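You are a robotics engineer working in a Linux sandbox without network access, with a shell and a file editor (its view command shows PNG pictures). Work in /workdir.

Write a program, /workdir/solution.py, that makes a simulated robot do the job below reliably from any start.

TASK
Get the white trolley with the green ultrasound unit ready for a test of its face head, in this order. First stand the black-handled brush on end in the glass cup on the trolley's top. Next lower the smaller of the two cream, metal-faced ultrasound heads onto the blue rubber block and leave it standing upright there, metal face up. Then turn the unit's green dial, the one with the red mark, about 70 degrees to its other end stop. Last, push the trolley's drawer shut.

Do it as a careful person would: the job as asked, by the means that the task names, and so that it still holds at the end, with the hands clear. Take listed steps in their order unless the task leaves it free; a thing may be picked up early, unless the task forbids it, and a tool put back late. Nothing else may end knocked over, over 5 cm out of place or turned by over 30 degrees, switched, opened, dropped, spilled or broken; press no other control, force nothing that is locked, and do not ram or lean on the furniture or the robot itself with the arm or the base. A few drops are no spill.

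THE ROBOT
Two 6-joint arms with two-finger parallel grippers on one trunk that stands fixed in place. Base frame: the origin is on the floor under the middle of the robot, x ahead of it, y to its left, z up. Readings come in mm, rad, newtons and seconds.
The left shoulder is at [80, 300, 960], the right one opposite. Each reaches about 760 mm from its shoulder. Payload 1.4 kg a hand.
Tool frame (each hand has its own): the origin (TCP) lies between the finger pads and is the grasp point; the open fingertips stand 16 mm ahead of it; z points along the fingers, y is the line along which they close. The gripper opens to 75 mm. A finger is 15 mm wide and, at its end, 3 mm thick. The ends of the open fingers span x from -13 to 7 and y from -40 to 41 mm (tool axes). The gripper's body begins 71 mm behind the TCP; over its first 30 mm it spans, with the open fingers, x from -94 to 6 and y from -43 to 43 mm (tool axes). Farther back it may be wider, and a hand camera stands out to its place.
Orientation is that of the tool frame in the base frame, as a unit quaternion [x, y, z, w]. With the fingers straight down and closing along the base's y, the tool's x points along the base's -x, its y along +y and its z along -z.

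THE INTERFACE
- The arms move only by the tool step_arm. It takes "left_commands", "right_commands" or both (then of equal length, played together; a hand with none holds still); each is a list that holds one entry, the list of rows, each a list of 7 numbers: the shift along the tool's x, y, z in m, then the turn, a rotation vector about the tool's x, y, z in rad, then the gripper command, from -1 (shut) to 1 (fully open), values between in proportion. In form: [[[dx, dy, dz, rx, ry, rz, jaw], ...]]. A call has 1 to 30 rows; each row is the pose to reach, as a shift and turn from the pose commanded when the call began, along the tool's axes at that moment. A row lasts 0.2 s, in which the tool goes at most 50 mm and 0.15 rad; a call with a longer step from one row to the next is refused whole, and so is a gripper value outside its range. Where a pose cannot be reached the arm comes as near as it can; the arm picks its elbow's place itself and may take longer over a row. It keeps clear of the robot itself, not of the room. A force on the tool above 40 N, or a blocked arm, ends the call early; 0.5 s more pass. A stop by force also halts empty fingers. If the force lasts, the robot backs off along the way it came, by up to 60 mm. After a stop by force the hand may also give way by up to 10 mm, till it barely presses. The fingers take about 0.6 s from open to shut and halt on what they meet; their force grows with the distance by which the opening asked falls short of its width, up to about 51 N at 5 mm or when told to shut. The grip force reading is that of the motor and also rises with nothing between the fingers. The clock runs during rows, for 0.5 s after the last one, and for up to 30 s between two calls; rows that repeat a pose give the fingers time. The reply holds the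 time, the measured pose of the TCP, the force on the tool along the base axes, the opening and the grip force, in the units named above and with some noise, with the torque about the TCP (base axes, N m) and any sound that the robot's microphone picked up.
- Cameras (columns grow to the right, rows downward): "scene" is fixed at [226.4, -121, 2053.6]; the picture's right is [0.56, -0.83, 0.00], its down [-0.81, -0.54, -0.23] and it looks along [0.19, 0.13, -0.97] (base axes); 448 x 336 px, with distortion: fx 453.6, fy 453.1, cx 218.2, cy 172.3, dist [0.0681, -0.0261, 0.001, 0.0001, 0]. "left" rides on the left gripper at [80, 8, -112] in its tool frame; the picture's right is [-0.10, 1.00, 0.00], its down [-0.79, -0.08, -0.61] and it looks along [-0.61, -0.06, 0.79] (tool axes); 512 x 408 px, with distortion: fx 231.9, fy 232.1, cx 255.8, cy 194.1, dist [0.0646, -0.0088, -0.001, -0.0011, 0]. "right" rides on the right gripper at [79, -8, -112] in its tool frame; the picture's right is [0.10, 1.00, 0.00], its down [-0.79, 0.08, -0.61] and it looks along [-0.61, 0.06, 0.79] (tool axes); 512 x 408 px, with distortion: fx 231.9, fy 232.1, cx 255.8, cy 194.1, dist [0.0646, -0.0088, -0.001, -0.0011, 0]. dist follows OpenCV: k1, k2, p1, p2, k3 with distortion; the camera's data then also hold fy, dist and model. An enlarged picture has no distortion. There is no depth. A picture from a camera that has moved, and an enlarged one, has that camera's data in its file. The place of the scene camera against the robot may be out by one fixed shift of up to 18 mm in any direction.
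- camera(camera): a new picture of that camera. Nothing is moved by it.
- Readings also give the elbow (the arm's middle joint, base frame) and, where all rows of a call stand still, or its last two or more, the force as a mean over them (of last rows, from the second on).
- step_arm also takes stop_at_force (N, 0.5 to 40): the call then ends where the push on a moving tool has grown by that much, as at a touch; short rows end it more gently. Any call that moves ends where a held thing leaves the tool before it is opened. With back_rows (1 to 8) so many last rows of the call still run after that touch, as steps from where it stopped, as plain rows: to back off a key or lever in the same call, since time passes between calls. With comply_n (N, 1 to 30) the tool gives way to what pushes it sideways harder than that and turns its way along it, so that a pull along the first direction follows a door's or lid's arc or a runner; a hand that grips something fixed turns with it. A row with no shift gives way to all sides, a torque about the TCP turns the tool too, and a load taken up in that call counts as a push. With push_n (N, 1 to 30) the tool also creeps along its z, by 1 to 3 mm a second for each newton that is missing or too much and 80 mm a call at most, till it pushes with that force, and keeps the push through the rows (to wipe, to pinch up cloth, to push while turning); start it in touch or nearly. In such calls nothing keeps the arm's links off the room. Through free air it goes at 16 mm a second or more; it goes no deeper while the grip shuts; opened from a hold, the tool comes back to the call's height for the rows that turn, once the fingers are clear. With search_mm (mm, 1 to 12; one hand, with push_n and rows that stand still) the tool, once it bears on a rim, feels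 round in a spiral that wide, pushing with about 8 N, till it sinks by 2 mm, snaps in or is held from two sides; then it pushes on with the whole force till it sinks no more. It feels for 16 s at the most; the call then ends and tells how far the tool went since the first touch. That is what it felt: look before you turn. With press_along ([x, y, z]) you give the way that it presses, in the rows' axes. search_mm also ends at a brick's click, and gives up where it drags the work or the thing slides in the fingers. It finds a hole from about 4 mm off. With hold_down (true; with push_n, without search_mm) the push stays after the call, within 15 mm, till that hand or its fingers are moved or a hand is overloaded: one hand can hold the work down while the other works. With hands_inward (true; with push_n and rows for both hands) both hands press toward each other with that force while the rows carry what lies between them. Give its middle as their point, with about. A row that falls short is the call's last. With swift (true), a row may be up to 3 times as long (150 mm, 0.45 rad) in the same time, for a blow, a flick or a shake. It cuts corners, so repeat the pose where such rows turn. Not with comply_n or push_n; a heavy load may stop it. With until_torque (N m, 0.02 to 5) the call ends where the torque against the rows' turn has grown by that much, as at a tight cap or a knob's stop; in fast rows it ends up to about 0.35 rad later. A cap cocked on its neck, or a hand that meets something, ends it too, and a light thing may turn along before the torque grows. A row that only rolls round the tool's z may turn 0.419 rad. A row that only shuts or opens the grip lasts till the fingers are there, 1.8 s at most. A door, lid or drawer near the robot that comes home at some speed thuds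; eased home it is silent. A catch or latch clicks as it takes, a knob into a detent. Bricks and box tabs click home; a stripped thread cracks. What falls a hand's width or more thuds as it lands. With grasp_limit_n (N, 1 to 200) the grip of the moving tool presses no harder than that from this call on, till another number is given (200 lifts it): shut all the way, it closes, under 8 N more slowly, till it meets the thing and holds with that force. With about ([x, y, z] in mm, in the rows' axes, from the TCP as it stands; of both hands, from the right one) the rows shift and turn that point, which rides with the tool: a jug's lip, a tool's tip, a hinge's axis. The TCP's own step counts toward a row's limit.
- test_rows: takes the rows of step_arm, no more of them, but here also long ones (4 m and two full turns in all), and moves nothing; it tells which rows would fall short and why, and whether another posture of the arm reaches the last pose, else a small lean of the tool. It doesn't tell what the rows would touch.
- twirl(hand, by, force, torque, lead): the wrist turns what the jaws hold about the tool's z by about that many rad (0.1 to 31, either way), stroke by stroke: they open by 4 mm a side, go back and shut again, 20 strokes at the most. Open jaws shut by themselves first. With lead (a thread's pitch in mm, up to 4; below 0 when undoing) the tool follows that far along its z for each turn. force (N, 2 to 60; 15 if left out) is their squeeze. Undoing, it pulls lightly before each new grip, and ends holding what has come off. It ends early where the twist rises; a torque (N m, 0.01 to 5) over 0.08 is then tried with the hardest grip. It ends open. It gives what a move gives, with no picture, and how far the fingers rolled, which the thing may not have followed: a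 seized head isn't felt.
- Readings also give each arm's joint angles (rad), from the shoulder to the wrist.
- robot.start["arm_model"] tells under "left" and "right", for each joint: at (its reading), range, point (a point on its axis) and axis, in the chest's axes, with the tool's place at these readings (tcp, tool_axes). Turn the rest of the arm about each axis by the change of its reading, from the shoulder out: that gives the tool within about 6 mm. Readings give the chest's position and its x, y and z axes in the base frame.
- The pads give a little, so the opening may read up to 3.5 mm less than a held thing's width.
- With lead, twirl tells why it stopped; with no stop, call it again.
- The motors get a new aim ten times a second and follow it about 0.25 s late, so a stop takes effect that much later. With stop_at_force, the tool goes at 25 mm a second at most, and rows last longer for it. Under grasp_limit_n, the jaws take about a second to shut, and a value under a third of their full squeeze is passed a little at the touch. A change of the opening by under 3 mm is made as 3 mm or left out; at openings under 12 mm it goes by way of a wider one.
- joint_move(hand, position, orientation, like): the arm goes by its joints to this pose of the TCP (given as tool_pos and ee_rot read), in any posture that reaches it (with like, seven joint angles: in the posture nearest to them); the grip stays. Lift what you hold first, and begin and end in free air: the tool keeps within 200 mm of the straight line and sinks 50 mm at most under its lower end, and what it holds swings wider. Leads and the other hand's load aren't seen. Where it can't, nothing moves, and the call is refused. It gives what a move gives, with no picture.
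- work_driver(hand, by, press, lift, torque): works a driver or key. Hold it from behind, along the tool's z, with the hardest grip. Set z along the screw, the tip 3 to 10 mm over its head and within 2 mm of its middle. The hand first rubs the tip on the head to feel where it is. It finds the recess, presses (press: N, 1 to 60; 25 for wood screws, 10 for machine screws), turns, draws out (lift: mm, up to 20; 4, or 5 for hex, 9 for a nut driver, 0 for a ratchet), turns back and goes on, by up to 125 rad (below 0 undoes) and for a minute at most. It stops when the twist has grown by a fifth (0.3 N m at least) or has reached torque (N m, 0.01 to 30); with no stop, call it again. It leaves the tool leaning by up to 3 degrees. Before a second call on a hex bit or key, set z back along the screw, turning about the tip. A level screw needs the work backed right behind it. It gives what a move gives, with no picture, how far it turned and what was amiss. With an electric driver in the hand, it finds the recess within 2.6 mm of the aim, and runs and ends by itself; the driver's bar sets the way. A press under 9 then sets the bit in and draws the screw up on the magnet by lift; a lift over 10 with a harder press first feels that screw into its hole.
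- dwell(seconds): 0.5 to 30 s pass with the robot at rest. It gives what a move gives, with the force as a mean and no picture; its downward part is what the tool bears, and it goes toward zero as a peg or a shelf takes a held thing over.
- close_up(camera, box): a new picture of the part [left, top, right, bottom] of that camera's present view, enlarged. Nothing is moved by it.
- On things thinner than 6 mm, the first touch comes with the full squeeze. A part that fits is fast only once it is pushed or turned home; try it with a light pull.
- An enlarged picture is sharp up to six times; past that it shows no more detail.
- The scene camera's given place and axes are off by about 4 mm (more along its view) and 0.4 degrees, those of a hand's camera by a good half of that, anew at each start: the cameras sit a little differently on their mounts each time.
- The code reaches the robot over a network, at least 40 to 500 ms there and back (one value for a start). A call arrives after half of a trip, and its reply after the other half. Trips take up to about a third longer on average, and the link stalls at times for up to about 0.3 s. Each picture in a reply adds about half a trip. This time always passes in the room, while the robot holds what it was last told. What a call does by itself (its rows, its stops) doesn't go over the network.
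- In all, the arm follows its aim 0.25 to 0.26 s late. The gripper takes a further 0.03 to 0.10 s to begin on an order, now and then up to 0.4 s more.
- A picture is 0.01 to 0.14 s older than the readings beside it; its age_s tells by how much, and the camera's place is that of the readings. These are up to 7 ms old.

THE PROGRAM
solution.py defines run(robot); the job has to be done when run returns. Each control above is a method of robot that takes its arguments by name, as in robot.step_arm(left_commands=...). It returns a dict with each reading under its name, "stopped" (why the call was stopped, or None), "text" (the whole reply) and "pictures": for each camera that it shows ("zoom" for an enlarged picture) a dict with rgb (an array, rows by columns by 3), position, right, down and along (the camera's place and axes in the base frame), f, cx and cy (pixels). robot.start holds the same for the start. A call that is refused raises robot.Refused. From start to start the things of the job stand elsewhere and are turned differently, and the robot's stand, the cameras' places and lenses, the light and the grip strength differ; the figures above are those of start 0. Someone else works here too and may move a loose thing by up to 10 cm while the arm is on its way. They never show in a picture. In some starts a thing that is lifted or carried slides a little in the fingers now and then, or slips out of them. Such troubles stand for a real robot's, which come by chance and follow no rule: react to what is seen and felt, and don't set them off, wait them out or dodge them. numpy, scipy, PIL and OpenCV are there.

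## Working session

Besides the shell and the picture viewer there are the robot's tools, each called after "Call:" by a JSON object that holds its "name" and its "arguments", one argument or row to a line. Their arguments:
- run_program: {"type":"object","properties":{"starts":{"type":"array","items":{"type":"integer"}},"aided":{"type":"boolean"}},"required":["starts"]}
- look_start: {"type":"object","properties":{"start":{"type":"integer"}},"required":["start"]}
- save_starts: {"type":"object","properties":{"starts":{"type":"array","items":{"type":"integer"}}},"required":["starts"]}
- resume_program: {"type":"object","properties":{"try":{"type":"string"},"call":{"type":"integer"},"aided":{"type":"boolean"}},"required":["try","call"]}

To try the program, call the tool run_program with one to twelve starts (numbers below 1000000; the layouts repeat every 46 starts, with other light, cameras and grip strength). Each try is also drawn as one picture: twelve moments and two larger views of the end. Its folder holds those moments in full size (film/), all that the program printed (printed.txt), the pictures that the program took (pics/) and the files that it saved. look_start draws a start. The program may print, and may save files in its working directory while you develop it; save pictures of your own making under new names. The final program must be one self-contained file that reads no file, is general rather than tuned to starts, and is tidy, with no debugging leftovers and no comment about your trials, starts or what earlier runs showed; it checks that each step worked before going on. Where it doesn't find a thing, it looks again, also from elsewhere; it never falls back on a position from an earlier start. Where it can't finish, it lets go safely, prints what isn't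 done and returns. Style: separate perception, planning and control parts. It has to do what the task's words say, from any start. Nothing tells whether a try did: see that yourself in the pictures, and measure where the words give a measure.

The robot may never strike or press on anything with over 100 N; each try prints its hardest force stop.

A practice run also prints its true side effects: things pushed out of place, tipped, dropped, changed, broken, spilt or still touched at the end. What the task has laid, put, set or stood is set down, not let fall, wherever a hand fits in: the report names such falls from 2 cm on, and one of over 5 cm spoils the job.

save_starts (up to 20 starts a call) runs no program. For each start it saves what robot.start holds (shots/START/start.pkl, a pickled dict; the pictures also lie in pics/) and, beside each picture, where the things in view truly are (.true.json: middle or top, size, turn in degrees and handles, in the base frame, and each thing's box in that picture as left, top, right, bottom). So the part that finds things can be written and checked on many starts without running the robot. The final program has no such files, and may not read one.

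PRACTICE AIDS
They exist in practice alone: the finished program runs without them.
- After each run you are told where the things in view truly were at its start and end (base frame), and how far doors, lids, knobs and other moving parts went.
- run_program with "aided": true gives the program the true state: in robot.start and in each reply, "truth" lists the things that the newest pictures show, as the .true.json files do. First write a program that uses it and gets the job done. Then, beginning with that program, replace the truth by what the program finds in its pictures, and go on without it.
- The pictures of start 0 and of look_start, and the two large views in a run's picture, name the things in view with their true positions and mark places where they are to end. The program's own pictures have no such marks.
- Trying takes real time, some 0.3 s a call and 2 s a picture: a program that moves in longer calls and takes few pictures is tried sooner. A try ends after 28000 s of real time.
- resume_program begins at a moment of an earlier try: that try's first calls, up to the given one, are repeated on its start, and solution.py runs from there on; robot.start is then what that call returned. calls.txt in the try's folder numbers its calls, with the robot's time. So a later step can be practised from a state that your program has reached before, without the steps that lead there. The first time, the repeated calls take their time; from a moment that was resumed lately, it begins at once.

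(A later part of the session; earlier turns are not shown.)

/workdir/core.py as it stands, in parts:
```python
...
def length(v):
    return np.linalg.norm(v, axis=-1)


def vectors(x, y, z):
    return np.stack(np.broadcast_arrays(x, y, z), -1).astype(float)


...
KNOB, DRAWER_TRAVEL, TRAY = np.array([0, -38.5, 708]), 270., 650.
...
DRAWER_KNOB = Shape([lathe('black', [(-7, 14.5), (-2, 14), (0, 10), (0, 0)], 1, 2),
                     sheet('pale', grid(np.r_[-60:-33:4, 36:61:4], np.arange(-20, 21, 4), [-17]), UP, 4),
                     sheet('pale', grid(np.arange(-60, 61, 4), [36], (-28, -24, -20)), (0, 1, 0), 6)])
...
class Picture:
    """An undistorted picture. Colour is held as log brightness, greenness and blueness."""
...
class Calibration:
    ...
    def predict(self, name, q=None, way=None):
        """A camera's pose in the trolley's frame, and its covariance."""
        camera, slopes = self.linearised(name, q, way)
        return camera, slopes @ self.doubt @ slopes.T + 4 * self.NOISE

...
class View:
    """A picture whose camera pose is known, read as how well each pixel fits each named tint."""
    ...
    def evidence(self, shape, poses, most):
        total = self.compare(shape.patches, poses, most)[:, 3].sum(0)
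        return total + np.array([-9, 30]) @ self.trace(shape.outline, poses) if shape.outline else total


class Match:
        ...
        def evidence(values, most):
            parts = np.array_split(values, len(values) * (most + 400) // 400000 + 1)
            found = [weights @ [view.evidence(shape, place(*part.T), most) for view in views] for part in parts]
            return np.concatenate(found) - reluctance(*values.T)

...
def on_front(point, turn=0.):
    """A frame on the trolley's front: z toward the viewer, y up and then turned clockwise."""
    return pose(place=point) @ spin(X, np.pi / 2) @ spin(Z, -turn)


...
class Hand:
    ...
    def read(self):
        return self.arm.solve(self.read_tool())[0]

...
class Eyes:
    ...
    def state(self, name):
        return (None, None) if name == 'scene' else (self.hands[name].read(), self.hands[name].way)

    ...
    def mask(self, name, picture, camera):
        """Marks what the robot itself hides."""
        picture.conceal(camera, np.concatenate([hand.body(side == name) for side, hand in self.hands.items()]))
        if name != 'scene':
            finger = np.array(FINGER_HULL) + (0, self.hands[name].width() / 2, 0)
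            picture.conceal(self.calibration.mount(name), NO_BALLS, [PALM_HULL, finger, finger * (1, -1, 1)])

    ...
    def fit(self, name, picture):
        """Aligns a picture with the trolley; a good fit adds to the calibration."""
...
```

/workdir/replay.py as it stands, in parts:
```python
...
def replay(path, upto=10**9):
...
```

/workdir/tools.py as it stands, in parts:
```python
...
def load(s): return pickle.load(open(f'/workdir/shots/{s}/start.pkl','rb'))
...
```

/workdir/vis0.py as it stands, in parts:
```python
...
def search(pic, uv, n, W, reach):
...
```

View /workdir/runs/048_start2041/film.png

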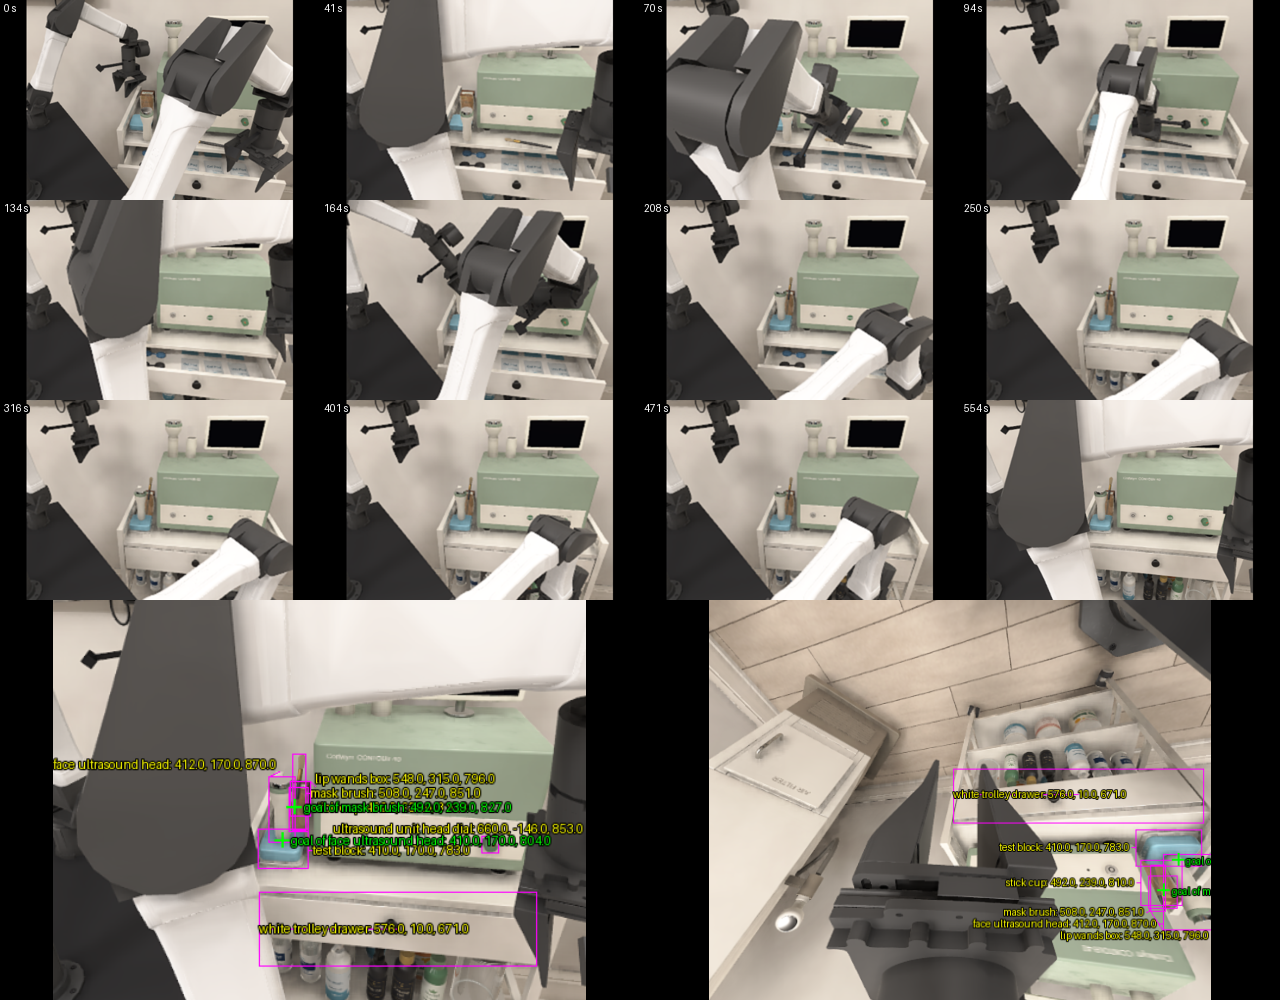

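```bash
cd /workdir && cat >> inject.py <<'EOF'
if 'lastonly' in _MODES:
    _loc = Job.locate
    Job.locate = lambda j, n: None
    Job.stand_brush = Job.set_head = Job.turn_dial = Job.last_look = lambda j: None
EOF
./mk.sh lastonly; python - <<'EOF'
import cv2,glob,numpy as np,json
d='runs/048_start2041/'
calls=[l.split() for l in open(d+'calls.txt')]
print(' '.join(c[0]+':'+c[1]+c[3][0] for c in calls[95:121]))
cs=[int(c[0]) for c in calls if c[3]=='close_up']
fs=sorted(glob.glob(d+'pics/*zoom.png'),key=lambda f:int(f.split('/')[-1].split('_')[0]))
m=dict(zip(cs,fs)); out=[]
for c in (118,119,120,121):
    im=cv2.imread(m[c]); im=cv2.resize(im,(400,320),interpolation=cv2.INTER_CUBIC); cv2.putText(im,str(c),(5,20),0,.7,(0,0,255),2); out.append(im)
cv2.imwrite('view.png',np.hstack(out))
EOF
grep -n "DRAWER_KNOB" -B1 -A4 src/2_models.py; grep -n "^class Match" -A48 src/4_things.py; grep -n "^def plan_drawer(" -A14 src/5_planning.py
```

```text
2211 lines; longest 120
96:208.3c 97:208.8c 98:209.1c 99:209.6c 100:209.8c 101:210.2c 102:210.5c 103:215.4s 104:215.5c 105:215.8c 106:216.2c 107:219.8s 108:222.7s 109:226.6s 110:228.8s 111:234.1s 112:234.2c 113:234.5c 114:234.9c 115:235.2c 116:236.9s 117:239.1s 118:239.3c 119:239.6c 120:240.2c 121:240.4c
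202-    sheet('blue', carry(spin(Z, a), BLOCK_SIDE), (np.cos(a), np.sin(a), 0), 16) for a in np.arange(4) * np.pi / 2])
203:DRAWER_KNOB = Shape([lathe('black', [(-7, 14.5), (-2, 14), (0, 10), (0, 0)], 1, 2),
204-                     sheet('pale', grid(np.r_[-60:-33:4, 36:61:4], np.arange(-20, 21, 4), [-17]), UP, 4),
205-                     sheet('pale', grid(np.arange(-60, 61, 4), [36], (-28, -24, -20)), (0, 1, 0), 6)])
206-BALLS = {'brush': np.array(chain((0, 0, 5), (0, 0, 169), 12, 6)),
207-         'head': np.array(chain((0, 0, 15), (0, 0, 85), 4, 18) + [(0, 0, 105, 23), (0, 0, 121, 25)])}
95:class Match:
96-    """The pose of a shape that best explains some views, out of a family of poses.
97-
98-    With near, the search sets out from that pose alone. Reluctance tells how much more evidence a pose needs."""
99-
100-    def __init__(self, views, shape, place, candidates, steps, rng, near=None, reluctance=lambda *values: 0):
101-        def evidence(values, most):
102-            parts = np.array_split(values, len(values) * (most + 400) // 400000 + 1)
103-            found = [weights @ [view.evidence(shape, place(*part.T), most) for view in views] for part in parts]
104-            return np.concatenate(found) - reluctance(*values.T)
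105-
106-        bounds = candidates.min(0) - np.multiply(steps, 3), candidates.max(0) + np.multiply(steps, 3)
107-        if near is not None:
108-            apart = length(carry(place(*candidates.T) - near, [0 * UP, 100 * UP])).max(1)
109-            candidates = candidates[apart < apart.min() + 16]
110-        middle = place(*candidates.T)[:, :3, 3].mean(0)
111-        weights = np.array([1 / (1 + (length(view.eye - middle) / 350) ** 2) for view in views])
112-        scores, results = evidence(candidates, 250), []
113-        while len(results) < 3 and scores.max() > -np.inf:
114-            values = candidates[scores.argmax()]
115-            scores[(np.abs(candidates - values) < 3.5 * np.array(steps)).all(1)] = -np.inf
116-            spread = np.diag(np.square(steps, dtype=float))
117-            for _ in range(2 + 2 * len(steps)):
118-                tries = np.clip(rng.multivariate_normal(values, spread, 30 * len(steps) + 10), *bounds)
119-                better = tries[np.argsort(-evidence(tries, 1000))[:2 * len(steps) + 3]] - values
120-                values, spread = values + better.mean(0), 0.3 * spread + 0.7 * better.T @ better / len(better)
121-            results.append((evidence(values[None], 5000)[0], values))
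122-        self.score, self.values = max(results, key=lambda result: result[0])
123-        self.pose = place(*self.values)
124-        sums = np.array([view.compare(shape.patches, self.pose[None], 5000)[..., 0] for view in views])
125-        tints = np.array([patch[0] for patch in shape.patches])
126-        front, shown, right = np.stack([sums[:, tints == name, :3].sum(1) for name in dict.fromkeys(tints)], 1).T
127-        self.shown = (shown / (front + 1e-6)).max(1)
128-        self.fit = right @ weights / (shown @ weights + 1e-6)
129-        if shape.outline:
130-            shown, sharp = np.array([view.trace(shape.outline, self.pose[None])[:, 0] for view in views]).T
131-            self.shown = np.r_[self.shown, shown.max() / 400]
132-            self.fit = np.r_[self.fit, sharp @ weights / (shown @ weights + 1e-6)]
133-
134-    def sure(self, shown, fit):
135-        """Whether enough of each tint and of the outline is in view, and enough of that looks right."""
136-        return bool((self.shown >= shown).all() and (self.fit >= fit).all())
137-
138-
139-def standing(x, y, yaw=0., z=TOP):
140-    return shift(x, y, z) @ spin(Z, yaw)
141-
142-
143-def free_spots(step, radius):
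446:def plan_drawer(planner, out):
447-    """Shut fingertips against the drawer's front, along with it and a little beyond its shut place."""
448-    x, swing, pitch, roll = grid([-220, -150, -90, -45, 45, 90], np.arange(-60, 61, 15) * DEG,
449-                                 np.arange(0, 61, 15) * DEG, np.arange(0, 360, 45) * DEG).T
450-    shut = shift(x, DRAWER_FRONT[2], 705) @ spin(Z, swing) @ spin(X, -np.pi / 2 - pitch) @ spin(Z, roll)
451-    shut = shut @ shift(z=-FINGERTIP)
452-    slant = np.arccos(shut[:, Y, Z])
453-    costs = (slant / (35 * DEG)) ** 2 + (x / 150) ** 2
454-    costs += np.where(planner.joints(shift(y=50) @ shut)[1] > 0, 0, 5)
455-    costs += np.where(planner.joints(shift(y=-out - 40) @ shut)[1] > 0, 0, 1e3)
456-    return planner.best(slide(shift(y=-out - 40) @ shut, shut, 4), costs, 8, 25, ('drawer', 'tray', 'board'))
457-
458-
```

View /workdir/view.png

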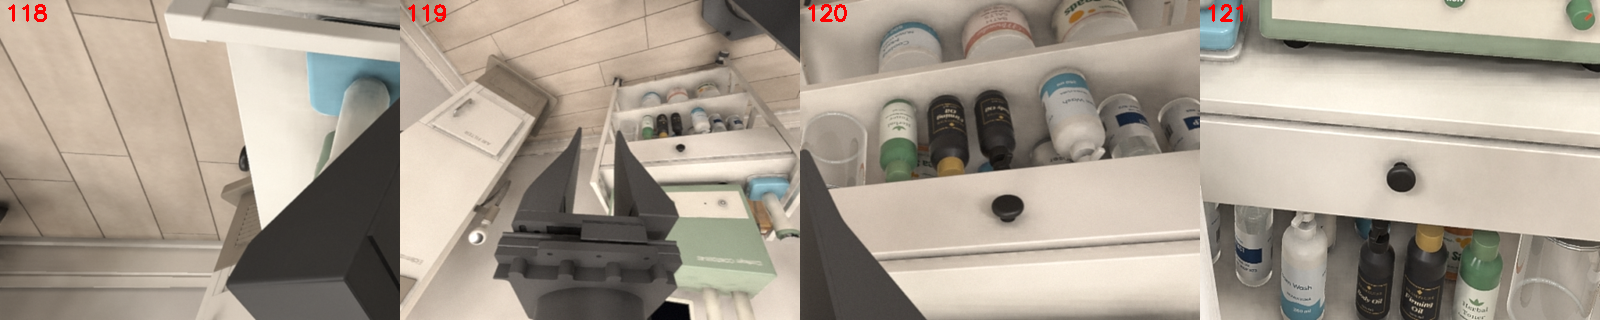

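Call:
{"name": "resume_program", "arguments": {
  "try": "048_start2041",
  "call": 106,
  "aided": true
}}

```text
start 2041: the program ran to its end; ended at 307 s after 37 calls; force stops 0; side effects: none; picture: runs/054_start2041/film.png
truly, at the start (base frame, mm): mask brush middle [543.0, -81.0, 770.0], turned 126.0 degrees; stick cup middle [491.0, 238.0, 810.0], turned -27.0 degrees; face ultrasound head middle [378.0, 81.0, 834.0], turned -135.0 degrees; test block middle [410.0, 170.0, 783.0], turned -135.0 degrees; ultrasound unit head dial middle [660.0, -146.0, 853.0], turned to 0.0 degrees (shut 0.0, open 70.0); white trolley drawer middle [505.0, -61.0, 671.0], slid to 100.0 (shut 0.0, open 270.0); lip wands box middle [548.0, 315.0, 796.0], turned -45.0 degrees; eye shield middle [426.0, 103.0, 654.0], turned -49.0 degrees; ultrasound unit start button middle [578.0, -51.0, 857.0], slid to -0.0 (shut 0.0, open 2.0); body ultrasound head middle [598.0, 194.0, 1106.0], turned -135.0 degrees; gel pad sachet middle [556.0, -120.0, 651.0], turned -42.0 degrees; eye shield middle [379.0, 53.0, 654.0], turned -41.0 degrees; gel pad sachet middle [624.0, -188.0, 651.0], turned -42.0 degrees; gel pad sachet middle [489.0, -53.0, 651.0], turned -46.0 degrees; ultrasound unit middle [672.0, 42.0, 979.0], turned -45.0 degrees; gel pad sachet middle [586.0, 41.0, 651.0], turned -46.0 degrees
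truly, at the end (base frame, mm): mask brush middle [508.0, 247.0, 851.0], turned 35.0 degrees; stick cup middle [492.0, 239.0, 810.0], turned -27.0 degrees; face ultrasound head middle [412.0, 170.0, 870.0], turned -150.0 degrees; test block middle [410.0, 170.0, 783.0], turned -135.0 degrees; ultrasound unit head dial middle [660.0, -146.0, 853.0], turned to 70.0 degrees (shut 0.0, open 70.0); white trolley drawer middle [576.0, 10.0, 671.0], slid to 0.0 (shut 0.0, open 270.0); lip wands box middle [548.0, 315.0, 796.0], turned -45.0 degrees
truly, parts that move: ultrasound unit head dial turns from 0 (shut) to 70 (open) degrees: 0 at the start, 0 to 70 on the way, 70 at the end; white trolley drawer slides from 0 (shut) to 270 (open) mm: 100 at the start, 0 to 100 on the way, 0 at the end; ultrasound unit start button slides from 0 (shut) to 2 (open) mm: -0 at the start, -0 to -0 on the way, -0 at the end; ultrasound unit power button slides from 0 (shut) to 2 (open) mm: -0 at the start, -0 to -0 on the way, -0 at the end
The job is done.
calls 34 pics 17 143s
```

View /workdir/runs/048_start2040/film.png

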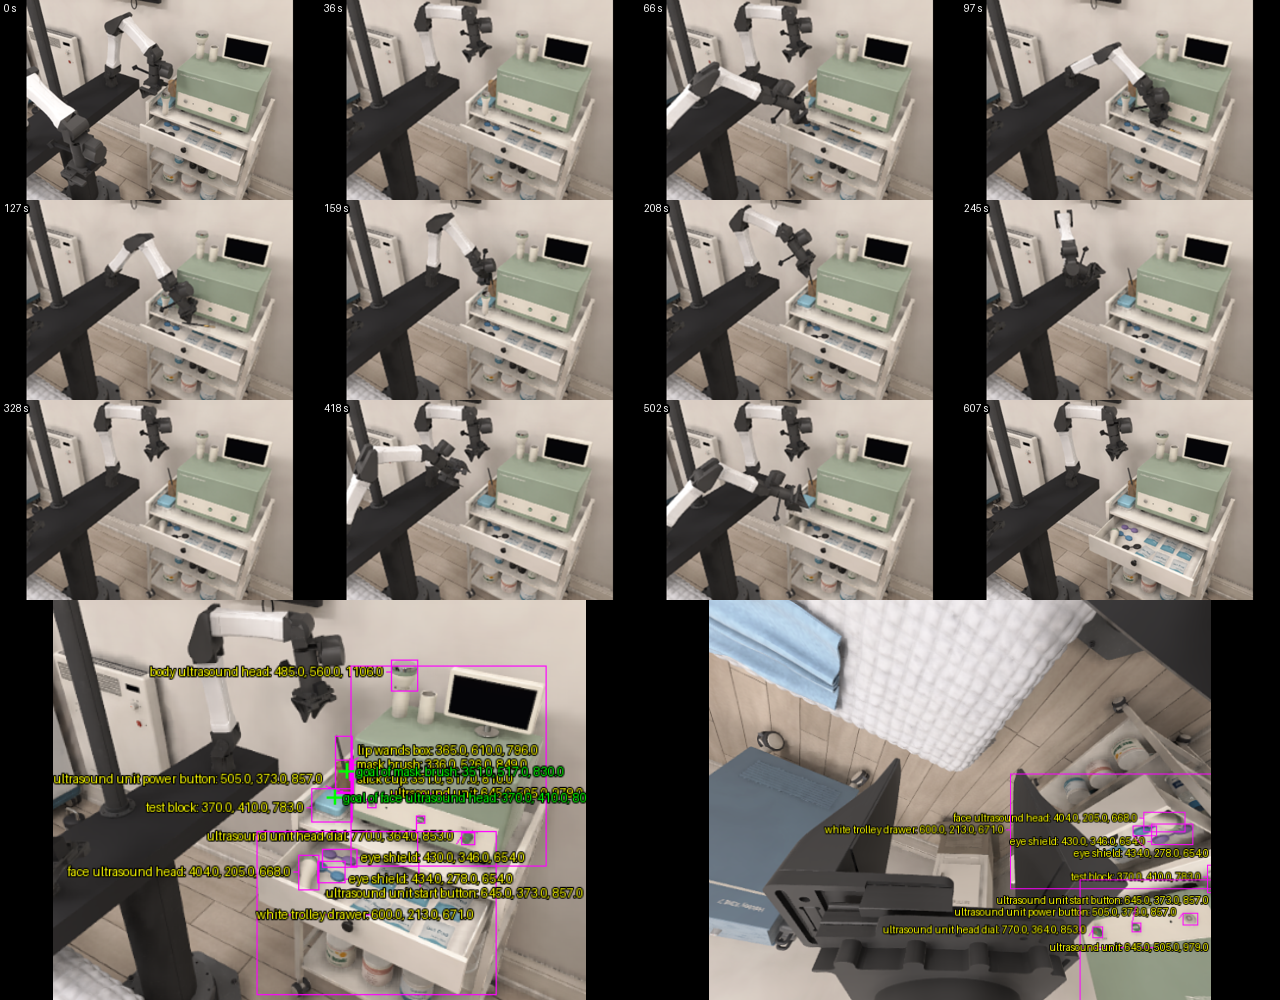

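```bash
cd /workdir && grep "find_drawer\|REPLY\|line " runs/054_start2041/log.txt | sed 's/  */ /g' | cut -c1-150; python - <<'EOF'
import cv2,glob,numpy as np,json
d='runs/048_start2040/'
calls=[l.split() for l in open(d+'calls.txt')]
print(' '.join(c[0]+':'+c[1]+c[3][0] for c in calls[25:125]))
cs=[int(c[0]) for c in calls if c[3]=='close_up']
fs=sorted(glob.glob(d+'pics/*zoom.png'),key=lambda f:int(f.split('/')[-1].split('_')[0]))
m=dict(zip(cs,fs)); out=[]
sel=[c for c in cs if 168<float(calls[c-1][1])<215]; print(sel)
for c in sel[-16:]:
    im=cv2.imread(m[c]); im=cv2.resize(im,(350,280),interpolation=cv2.INTER_AREA); cv2.putText(im,str(c),(5,20),0,.7,(0,0,255),2); out.append(im)
while len(out)%4: out.append(out[0]*0)
cv2.imwrite('view.png',np.vstack([np.hstack(out[i:i+4]) for i in range(0,len(out),4)]))
EOF
```

```text
[21] find_drawer Match(v[102.13] z708 s[99 99] f[79 99] e205) 
[23] find_drawer Match(v[102.18] z708 s[99 99] f[80 99] e208) 
[26] REPLY None click []
[26] line right at [ 49.6 -49.9 710. ] miss [0.6 1.4 0.8] [0. 0.1 0. ] w0.0 F[-1.1 -1.1 3.7] 7.0s
[27] line right at [ 46.9 -101.4 707.5] miss [-2.1 -1.4 -1.6] [-0.2 0.3 0.1] w0.0 F[ 1.1 1.4 -4.2] 2.9s
[32] find_drawer Match(v[2.39] z708 s[99 99] f[94 99] e612) 
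26:71.5c 27:71.8c 28:72.1c 29:72.6c 30:73.1c 31:73.4c 32:84.6s 33:86.3s 34:91.7s 35:91.8c 36:94.7s 37:94.8c 38:97.3s 39:98.8s 40:101.1s 41:102.5s 42:106.1s 43:107.6s 44:109.6s 45:109.8c 46:110.1c 47:110.5c 48:119.2s 49:120.0j 50:123.7s 51:123.8c 52:126.6s 53:126.8c 54:129.7s 55:131.1s 56:133.4s 57:134.8s 58:137.7s 59:145.5s 60:151.6s 61:151.7c 62:152.1c 63:152.5c 64:159.1s 65:160.6s 66:163.5s 67:163.6c 68:164.1c 69:165.9c 70:166.2c 71:166.4c 72:171.3s 73:176.0s 74:176.2c 75:176.8c 76:177.1c 77:177.5c 78:177.8c 79:184.3s 80:185.9s 81:189.2s 82:189.5c 83:192.2s 84:192.3c 85:195.3s 86:196.6s 87:198.6s 88:201.5s 89:201.8c 90:205.1s 91:208.3s 92:209.7s 93:212.0s 94:212.1c 95:212.9c 96:215.1j 97:218.8s 98:218.9c 99:219.4c 100:219.7c 101:225.7s 102:231.6s 103:231.8c 104:232.2c 105:232.6c 106:233.1c 107:233.4c 108:241.1s 109:244.7s 110:244.8c 111:245.6c 112:250.2s 113:255.8s 114:255.9c 115:256.4c 116:256.7c 117:257.2c 118:264.2s 119:266.6s 120:266.8c 121:267.4c 122:270.7s 123:276.2s 124:276.4c 125:276.8c
[74, 75, 76, 77, 78, 82, 84, 89, 94, 95]
```

View /workdir/view.png

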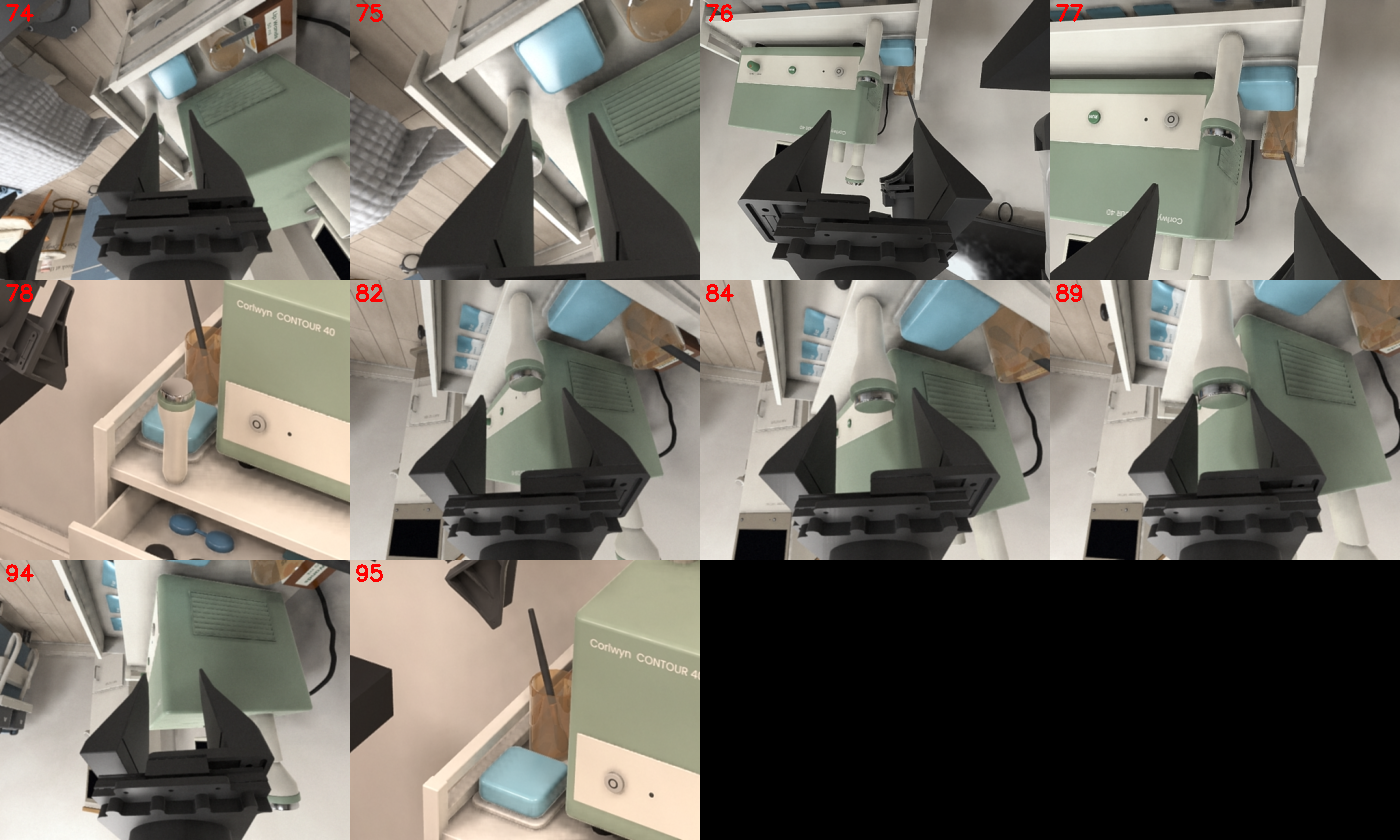

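```bash
cd /workdir && grep -n "^def plan_head" -B0 -A34 src/5_planning.py | sed -n 1,100p; cp solution.py dev_last.py; cat > solution.py <<'EOF'
def run(robot):
    s = robot.start
    print({k: s[k] for k in ('left_tool_pos','left_ee_rot','left_grip_width','left_finger_force')}, s.get('stopped'))
    r = robot.close_up(camera='left', box=[130, 20, 390, 228]); r = robot.close_up(camera='scene', box=[170, 100, 290, 190])
    print([(t['centre'], t.get('tilt')) for t in r['truth'] if t['name'].startswith('face')])
EOF
```

```text
357:def plan_head_carry(planner, head, block, held):
358-    """The upright head up, round the unit's corner, over the block and down on it, then the hand back."""
359-    turn = np.arange(-90, 91, 15) * DEG
360-    start, goal = carry(head, [100 * UP])[0] - 100 * UP, block[:3, 3] + BLOCK_HEIGHT * UP
361-    if start[X] > UNIT[0] - 25:
362-        start[Y] = min(start[Y], PANEL[2] - 38)
363-    corner = np.array([min(start[X], UNIT[0] - 45), start[Y]])
364-    high = max(start[Z], goal[Z] + HOVER)
365-    stops = [(start, 0), ((*start[:2], high), 0), ((*corner, high), .5), ((*goal[:2], high), 1), (goal, 1)]
366-    yaw = np.arctan2(head[Y, X], head[X, X])
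367-    paths = np.stack([shift(*place) @ spin(Z, yaw + turn * part) @ inverse(held) for place, part in stops], 1)
368-    paths = np.concatenate([paths, paths[:, -1:] @ shift(z=-75)], 1)
369-    return planner.holding('head', held).best(paths, (turn / (70 * DEG)) ** 2, 3, 20, ('board', 'block'))
370-
371-
372:def plan_head_place(planner, block, held, now=None):
373-    """The same for a head that comes by some other way to over the block, turned as suits best."""
374-    starts = block @ shift(z=BLOCK_HEIGHT + HOVER) @ spin(Z, np.arange(0, 360, 15) * DEG)
375-    plans = filter(None, (plan_head_carry(planner, start, block, held) for start in starts))
376-    return min(plans, key=lambda plan: plan.cost + (0 if now is None else length(plan.joints[0] - now)), default=None)
377-
378-
379-def head_grips(fallen):
380-    """Tool poses in the head's frame, and their costs. It stands best held by the collar, with the camera under the
381-    hand, where it sees the whole head. Lying, it is taken by the neck."""
382-    azimuth, pitch, flip = grid(np.arange(0, 360, 10 if fallen else 15), np.arange(5 if fallen else 35, 76, 10),
383-                                (0, 180)).T * DEG
384-    grips = shift(z=68 if fallen else 122) @ spin(Z, azimuth) @ spin(Y, np.pi / 2 + pitch) @ spin(Z, flip)
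385-    if fallen:
386-        return grips @ shift(x=3, z=-6), ((pitch - 25 * DEG) / (25 * DEG)) ** 2
387-    return grips @ shift(x=8, z=4), ((pitch - 55 * DEG) / (25 * DEG)) ** 2 + 4 * (grips[:, Z, X] > 0)
388-
389-
390:def plan_head(planners, head, block):
391-    """The arm and its way to take the head such that it can then be set on the block; if fallen, it is stood up."""
392-    grips, costs = head_grips(lies(head))
393-    grasps, touching, options = head @ grips, ('head',), []
394-    paths = slide(grasps @ shift(z=-85), grasps, 3)
395-    if lies(head):
396-        above = (TOP + 85 - head[Z, 3]) * UP - 25 * grasps[:, :3, Z]
397-        paths, costs = slide(pose(place=above) @ grasps, grasps, 6), costs + (grasps[:, Z, Y] / 0.3) ** 2
398-        touching += ('tray' if in_drawer(head) else 'board',)
399-    for planner in planners:
400-        untried = costs.copy()
401-        for _ in range(30 if lies(head) else 8):
402-            pick = planner.without('margin').best(paths, untried, 4, 20, touching)
403-            if not pick or pick.cost > 1e3:
404-                break
405-            untried[pick.index], held = 1e3, inverse(grips[pick.index])
406-            place = plan_head_place(planner, block, held) if lies(head) else plan_head_carry(planner, head, block, held)
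407-            options.append(place and Move(pick.cost + place.cost, planner.arm.side, pick, place))
408-    return cheapest(options)
409-
410-
411-def plan_dial(planner, wanted):
412-    """In to pinch the dial, a stroke about its axis (clockwise above 0), as long as wanted if it can be, and out."""
413-    roll, tilt, stroke, bite = grid(np.arange(0, 360, 10) * DEG, np.arange(-60, 61, 10) * DEG,
414-                                    wanted * np.array([1, .7, .5, .35, .25]), (12, 8)).T
415-    reach = 7 * np.abs(np.sin(tilt)) * np.cos(tilt)
416-    hand = spin(X, np.pi) @ shift(z=bite - reach) @ spin(Y, tilt) @ shift(x=1, z=-FINGERTIP)
417-    turning = np.stack([on_front(DIAL, roll + stroke * part) @ hand for part in np.linspace(0, 1, 7)], 1)
418-    paths = np.concatenate([turning[:, :1] @ shift(z=-60), turning, turning[:, -1:] @ shift(z=-45)], 1)
419-    costs = (tilt / (25 * DEG)) ** 2 + 8 * (1 - stroke / wanted) + (12 - bite) / 4
420-    return planner.best(paths, costs, 2, 8, ('dial',))
421-
422-
423-def plan_dial_rub(planner, way):
424-    """For a dial too far off to pinch: a finger down onto its top, across it (clockwise for 1), up and away."""
```

Call:
{"name": "resume_program", "arguments": {
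  "try": "048_start2040",
  "call": 90,
  "aided": true
}}

```text
start 2040: the program ran to its end; ended at 206 s after 2 calls; force stops 0; side effects: face head is still touched; picture: runs/055_start2040/film.png
truly, at the start (base frame, mm): mask brush middle [647.0, 325.0, 770.0], turned 0.0 degrees; stick cup middle [351.0, 517.0, 810.0], turned 151.0 degrees; face ultrasound head middle [410.0, 325.0, 834.0], turned -90.0 degrees; test block middle [370.0, 410.0, 783.0], turned -90.0 degrees; ultrasound unit head dial middle [770.0, 364.0, 853.0], turned to 0.0 degrees (shut 0.0, open 70.0); white trolley drawer middle [600.0, 314.0, 671.0], slid to 100.0 (shut 0.0, open 270.0); ultrasound unit power button middle [505.0, 373.0, 857.0], slid to -0.0 (shut 0.0, open 2.0); eye shield middle [431.0, 306.0, 654.0], turned 4.0 degrees; eye shield middle [429.0, 374.0, 654.0], turned -4.0 degrees; lip wands box middle [365.0, 610.0, 796.0], turned 0.0 degrees; ultrasound unit start button middle [645.0, 373.0, 857.0], slid to -0.0 (shut 0.0, open 2.0); gel pad sachet middle [584.0, 309.0, 651.0], turned -1.0 degrees; gel pad sachet middle [585.0, 444.0, 651.0], turned -1.0 degrees; body ultrasound head middle [485.0, 560.0, 1106.0], turned -90.0 degrees; ultrasound unit middle [645.0, 505.0, 979.0], turned 0.0 degrees; skin prep bottle middle [355.0, 425.0, 481.0], turned -42.0 degrees
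truly, at the end (base frame, mm): mask brush middle [336.0, 526.0, 849.0], turned -23.0 degrees; stick cup middle [351.0, 517.0, 810.0], turned 151.0 degrees; face ultrasound head middle [414.0, 321.0, 900.0], turned -95.0 degrees; test block middle [370.0, 410.0, 783.0], turned -90.0 degrees; ultrasound unit head dial middle [770.0, 364.0, 853.0], turned to 0.0 degrees (shut 0.0, open 70.0); white trolley drawer middle [600.0, 314.0, 671.0], slid to 100.0 (shut 0.0, open 270.0); ultrasound unit power button middle [505.0, 373.0, 857.0], slid to -0.0 (shut 0.0, open 2.0); ultrasound unit start button middle [645.0, 373.0, 857.0], slid to -0.0 (shut 0.0, open 2.0); body ultrasound head middle [485.0, 560.0, 1106.0], turned -90.0 degrees; ultrasound unit middle [645.0, 505.0, 979.0], turned 0.0 degrees; eye shield middle [431.0, 306.0, 654.0], turned 4.0 degrees; eye shield middle [429.0, 374.0, 654.0], turned -4.0 degrees; lip wands box middle [365.0, 610.0, 796.0], turned 0.0 degrees; eye shield middle [430.0, 446.0, 654.0], turned 3.0 degrees; gel pad sachet middle [584.0, 309.0, 651.0], turned -1.0 degrees; gel pad sachet middle [585.0, 444.0, 651.0], turned -1.0 degrees
truly, parts that move: ultrasound unit head dial turns from 0 (shut) to 70 (open) degrees: 0 at the start, 0 to 0 on the way, 0 at the end; white trolley drawer slides from 0 (shut) to 270 (open) mm: 100 at the start, 100 to 100 on the way, 100 at the end; ultrasound unit power button slides from 0 (shut) to 2 (open) mm: -0 at the start, -0 to -0 on the way, -0 at the end; ultrasound unit start button slides from 0 (shut) to 2 (open) mm: -0 at the start, -0 to -0 on the way, -0 at the end
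{'left_tool_pos': [414.1, 320.6, 980.7], 'left_ee_rot': [-0.257, 0.909, 0.058, 0.324], 'left_grip_width': 48.1, 'left_finger_force': 29.0} None
[([414.0, 321.0, 900.0], 2)]
```

```bash
cd /workdir && python -c "
import cv2,glob,numpy as np
fs=sorted(glob.glob('runs/055_start2040/pics/*zoom.png'))[-2:]
ims=[cv2.imread(f) for f in fs]; ims=[cv2.resize(i,(600,int(600*i.shape[0]/i.shape[1]))) for i in ims]; h=min(i.shape[0] for i in ims)
cv2.imwrite('view.png',np.hstack([i[:h] for i in ims]))"; grep -n "^HEAD\b\|^HEAD = " -A5 src/2_models.py; grep -n "HOVER" src/5_planning.py | head -2; grep -n "def find_held" -A22 src/4_things.py; for f in runs/0[34]*/log.txt; do grep -H "held thing left" $f | grep REPLY | cut -c1-60; done | head -50
```

```text
193:HEAD = Shape([lathe('plain', [(4, 13.5), (12, 16.3), (75, 15.4), (106, 23.7), (118, 24)], 0.5, 4),
194-              lathe('sage', [(119, 25), (130, 25), (130, 22)], 4, 2.5)],
195-             Outline([(0, 9.5), (4, 13.5), (12, 16.3), (75, 15.4), (106, 23.7), (118, 24.2), (120, 25), (130, 25)],
196-                     [(0, 9.5, -0.6), (119, 24.7, 0), (130, 24.7, 0.5), (138, 20.5, 3)]))
197-CUP = Shape([lathe('amber', [(2, 29), (90, 31.5), (90, 0)], 1, 4), lathe('clear', [(0, 39), (5, 35)], 5, 4)],
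198-            Outline([(0, 29), (90, 31.5)], [(0, 29, 0), (90, 31.5, 9)]))
230:HOVER, WIDE_OPEN = 27., 205.
364:    high = max(start[Z], goal[Z] + HOVER)
198:def find_held(views, shape, tool, held, rng):
199-    """A thing between the fingers, which may have pivoted on the pads and slid along them, mainly downward."""
200-    def place(aside, across, down, turn):
201-        return tool @ plumb @ shift(aside, across, down) @ plumb.T @ shift(z=8) @ spin(Y, turn) @ shift(z=-8) @ held
202-
203-    def reluctance(aside, across, down, turn):
204-        return 5 * aside ** 2 + 12 * across ** 2 + 8 * np.abs(down) + 12 * np.abs(turn) / DEG
205-
206-    plumb = spin(Y, np.arctan2(-tool[Z, X], -tool[Z, Z]))
207-    candidates = grid(np.arange(-8, 9, 4), [0], np.arange(-16, 41, 4), np.arange(-30, 31, 3) * DEG)
208-    return Match(views, shape, place, candidates, (3, 1, 3, 2 * DEG), rng, reluctance=reluctance)
209-
210-
211-def find_standing_brush(views, cup, bristles_down, rng):
212-    """The brush from a point of the cup's floor up through a point of its mouth."""
213-    def inside(x, y, z, radius):
214-        pull = radius / np.maximum(np.hypot(x, y), radius)
215-        return vectors(x * pull, y * pull, z)
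216-
217-    def place(x, y, mouth_x, mouth_y):
218-        foot, mouth = inside(x, y, CUP_FLOOR + 2, 27), inside(mouth_x, mouth_y, CUP_HEIGHT, 31)
219-        return cup @ facing(foot, mouth - foot, (1, 0, 0)) @ brush_end(bristles_down)
220-
runs/031_start292/log.txt:[87]    REPLY stopped in row 10 (l
```

View /workdir/view.png

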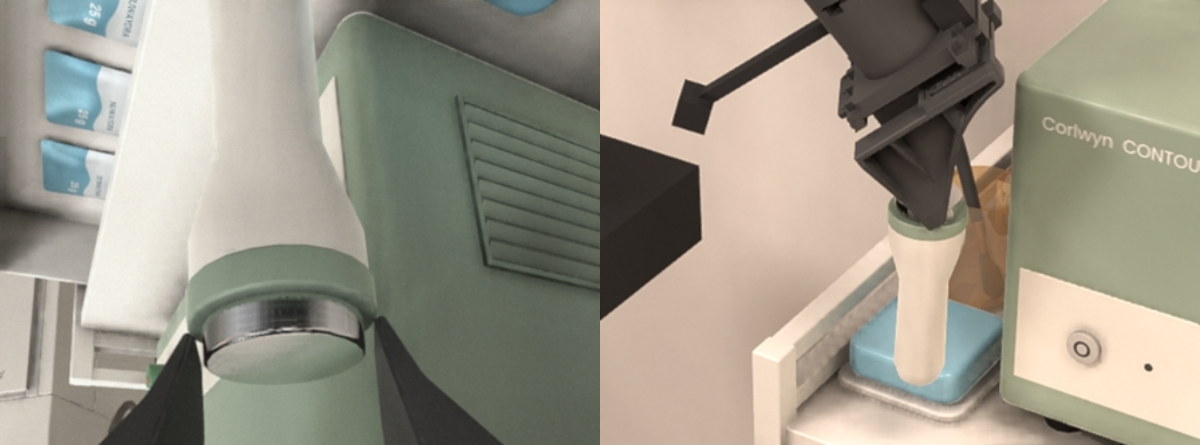

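```bash
cd /workdir && python - <<'EOF'
import glob,re
n=0
for f in sorted(glob.glob('runs/0[2-5]*/log.txt')):
    L=open(f).read().splitlines(); seen=False; out=[]
    for l in L:
        if 'plan_head ' in l: seen=True
        m=re.search(r'^\[(\d+)\] find_held Match\(v\[(.*?)\]',l)
        if seen and m:
            v=[float(x) for x in m.group(2).split(',')]
            out.append((int(m.group(1)),round(v[2])) if len(v)==4 else (0,0))
        if seen and 'REPLY' in l and 'left the tool' in l: out.append(('LEFT',99))
    n+=bool(out)
    if any(abs(d)>7 for _,d in out): print(f[5:-8],out)
print(n)
EOF
grep -c "held thing left" runs/04[0-9]*/printed.txt | grep -v ":0"
```

```text
021_start100 [(73, 12), (80, 0), (85, 0), (88, 0), (88, 1)]
021_start108 [(69, 0), (77, 6), (77, 4), (80, 1), (80, 1), (84, -1), (84, 0), (87, 0), (87, 0), ('LEFT', 99)]
022_start103 [(89, 10), (111, 10), (121, -1), (124, 0)]
023_start138 [(67, 14), (75, 0), (78, 0), (78, -1)]
023_start139 [(66, 12), (74, -6), (74, -6), (77, -5)]
023_start150 [(66, 17), (74, 0), (77, 0)]
023_start152 [(96, 11), (104, -1), (104, 1), (107, -1), (107, 0)]
024_start154 [(74, 23), (82, 0), (85, 1)]
025_start149 [(70, 6), ('LEFT', 99), (88, 10), (96, -10), (96, -10), (100, 0), (103, 0)]
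025_start155 [(65, 22), (73, 0), (76, 0)]
025_start160 [(78, 11), (86, -10), (86, -11), (90, -1), (93, 0)]
025_start161 [(72, 14), (80, 14), (80, 13), (83, 13), (83, 12), (146, 9), (155, 0), (158, 0), (202, 7), (207, 0), (207, 8), ('LEFT', 99), (259, 4), (268, 4), (271, -1)]
025_start165 [('LEFT', 99), (103, 11), (111, -9), (111, -10), (115, 0), (115, 0), (118, 0), (118, -1)]
026_start177 [('LEFT', 99), ('LEFT', 99), (112, 1), (120, 2), (124, 0)]
028_start211 [(67, 21), (73, 0), (77, 0)]
028_start212 [(82, 21), (90, 1), (94, -1)]
028_start213 [(59, 22), (65, 0), (69, 0)]
028_start245 [(69, 23), (75, -1), (79, 0)]
028_start246 [(89, 20), (95, -1), (99, 0)]
036_start2032 [(65, 30), (71, -2), (75, 0)]
86
runs/048_start2040/printed.txt:2
runs/048_start2045/printed.txt:1
runs/048_start2046/printed.txt:1
```

```bash
cd /workdir && cat > t81.py <<'EOF'
from replay import *
import glob,json
V={}
for k,name,v,eyes in replay('runs/054_start2041',32):
    if k>=28: V[name]=v; print(k,name,v.eye.round())
outs=np.arange(-6,270,2.)
def curve(views):
    w=np.array([1/(1+(length(v.eye-(KNOB-(0,130,0)))/350)**2) for v in views])
    E=np.array([v.evidence(DRAWER_KNOB,on_front(KNOB-vectors(0,outs,0)),5000) for v in views])*w[:,None]
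    t=E.sum(0)
    for i in range(len(t)):
        if t[i]==t[max(i-8,0):i+9].max() and t[i]>100: print('  peak',outs[i],t[i].round(),E[:,i].round())
curve(list(V.values()))
# the failed try's own pictures, placed by the same calibration
d='runs/048_start2041/'
calls=[l.split() for l in open(d+'calls.txt')]
cs=[int(c[0]) for c in calls if c[3]=='close_up']
fs=sorted(glob.glob(d+'pics/*zoom.png'),key=lambda f:int(f.split('/')[-1].split('_')[0])); m=dict(zip(cs,fs))
def pic(c):
    j=json.load(open(m[c][:-3]+'json')); j['rgb']=cv2.imread(m[c])[:,:,::-1].copy(); return Picture(j)
for grp in ((112,113,114,115),(118,119,120,121)):
    vs=[]
    cam=eyes.fit('right',pic(grp[1]))[0]
    for c,name,cam in ((grp[0],'left',eyes.calibration.predict('left',*eyes.state('left'))[0]),(grp[2],'right',cam),(grp[3],'scene',eyes.calibration.predict('scene')[0])):
        p=pic(c); eyes.mask(name,p,cam); vs.append(View(p,cam,eyes.white[name]))
    print(grp); curve(vs); curve(vs[1:])
EOF
python t81.py
```

```text
29 left [-584.  144. 1141.]
30 right [  46. -502. 1145.]
31 right [  46. -502. 1145.]
32 scene [ -70. -667. 1309.]
  peak 2.0 611.0 [  4. 384. 223.]
  peak 74.0 406.0 [ 24. 271. 112.]
(112, 113, 114, 115)
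  peak 2.0 587.0 [-22. 385. 223.]
  peak 74.0 408.0 [ 23. 272. 112.]
  peak 2.0 608.0 [385. 223.]
  peak 74.0 384.0 [272. 112.]
(118, 119, 120, 121)
  peak 8.0 297.0 [ 35.  73. 190.]
  peak 48.0 329.0 [ 23. 248.  58.]
  peak 104.0 368.0 [ 24. 250.  95.]
  peak 130.0 281.0 [ 24. 245.  12.]
  peak 256.0 111.0 [  0. 111.   0.]
  peak 2.0 294.0 [ 73. 221.]
  peak 48.0 306.0 [248.  58.]
  peak 104.0 345.0 [250.  95.]
  peak 130.0 257.0 [245.  12.]
  peak 256.0 111.0 [111.   0.]
```

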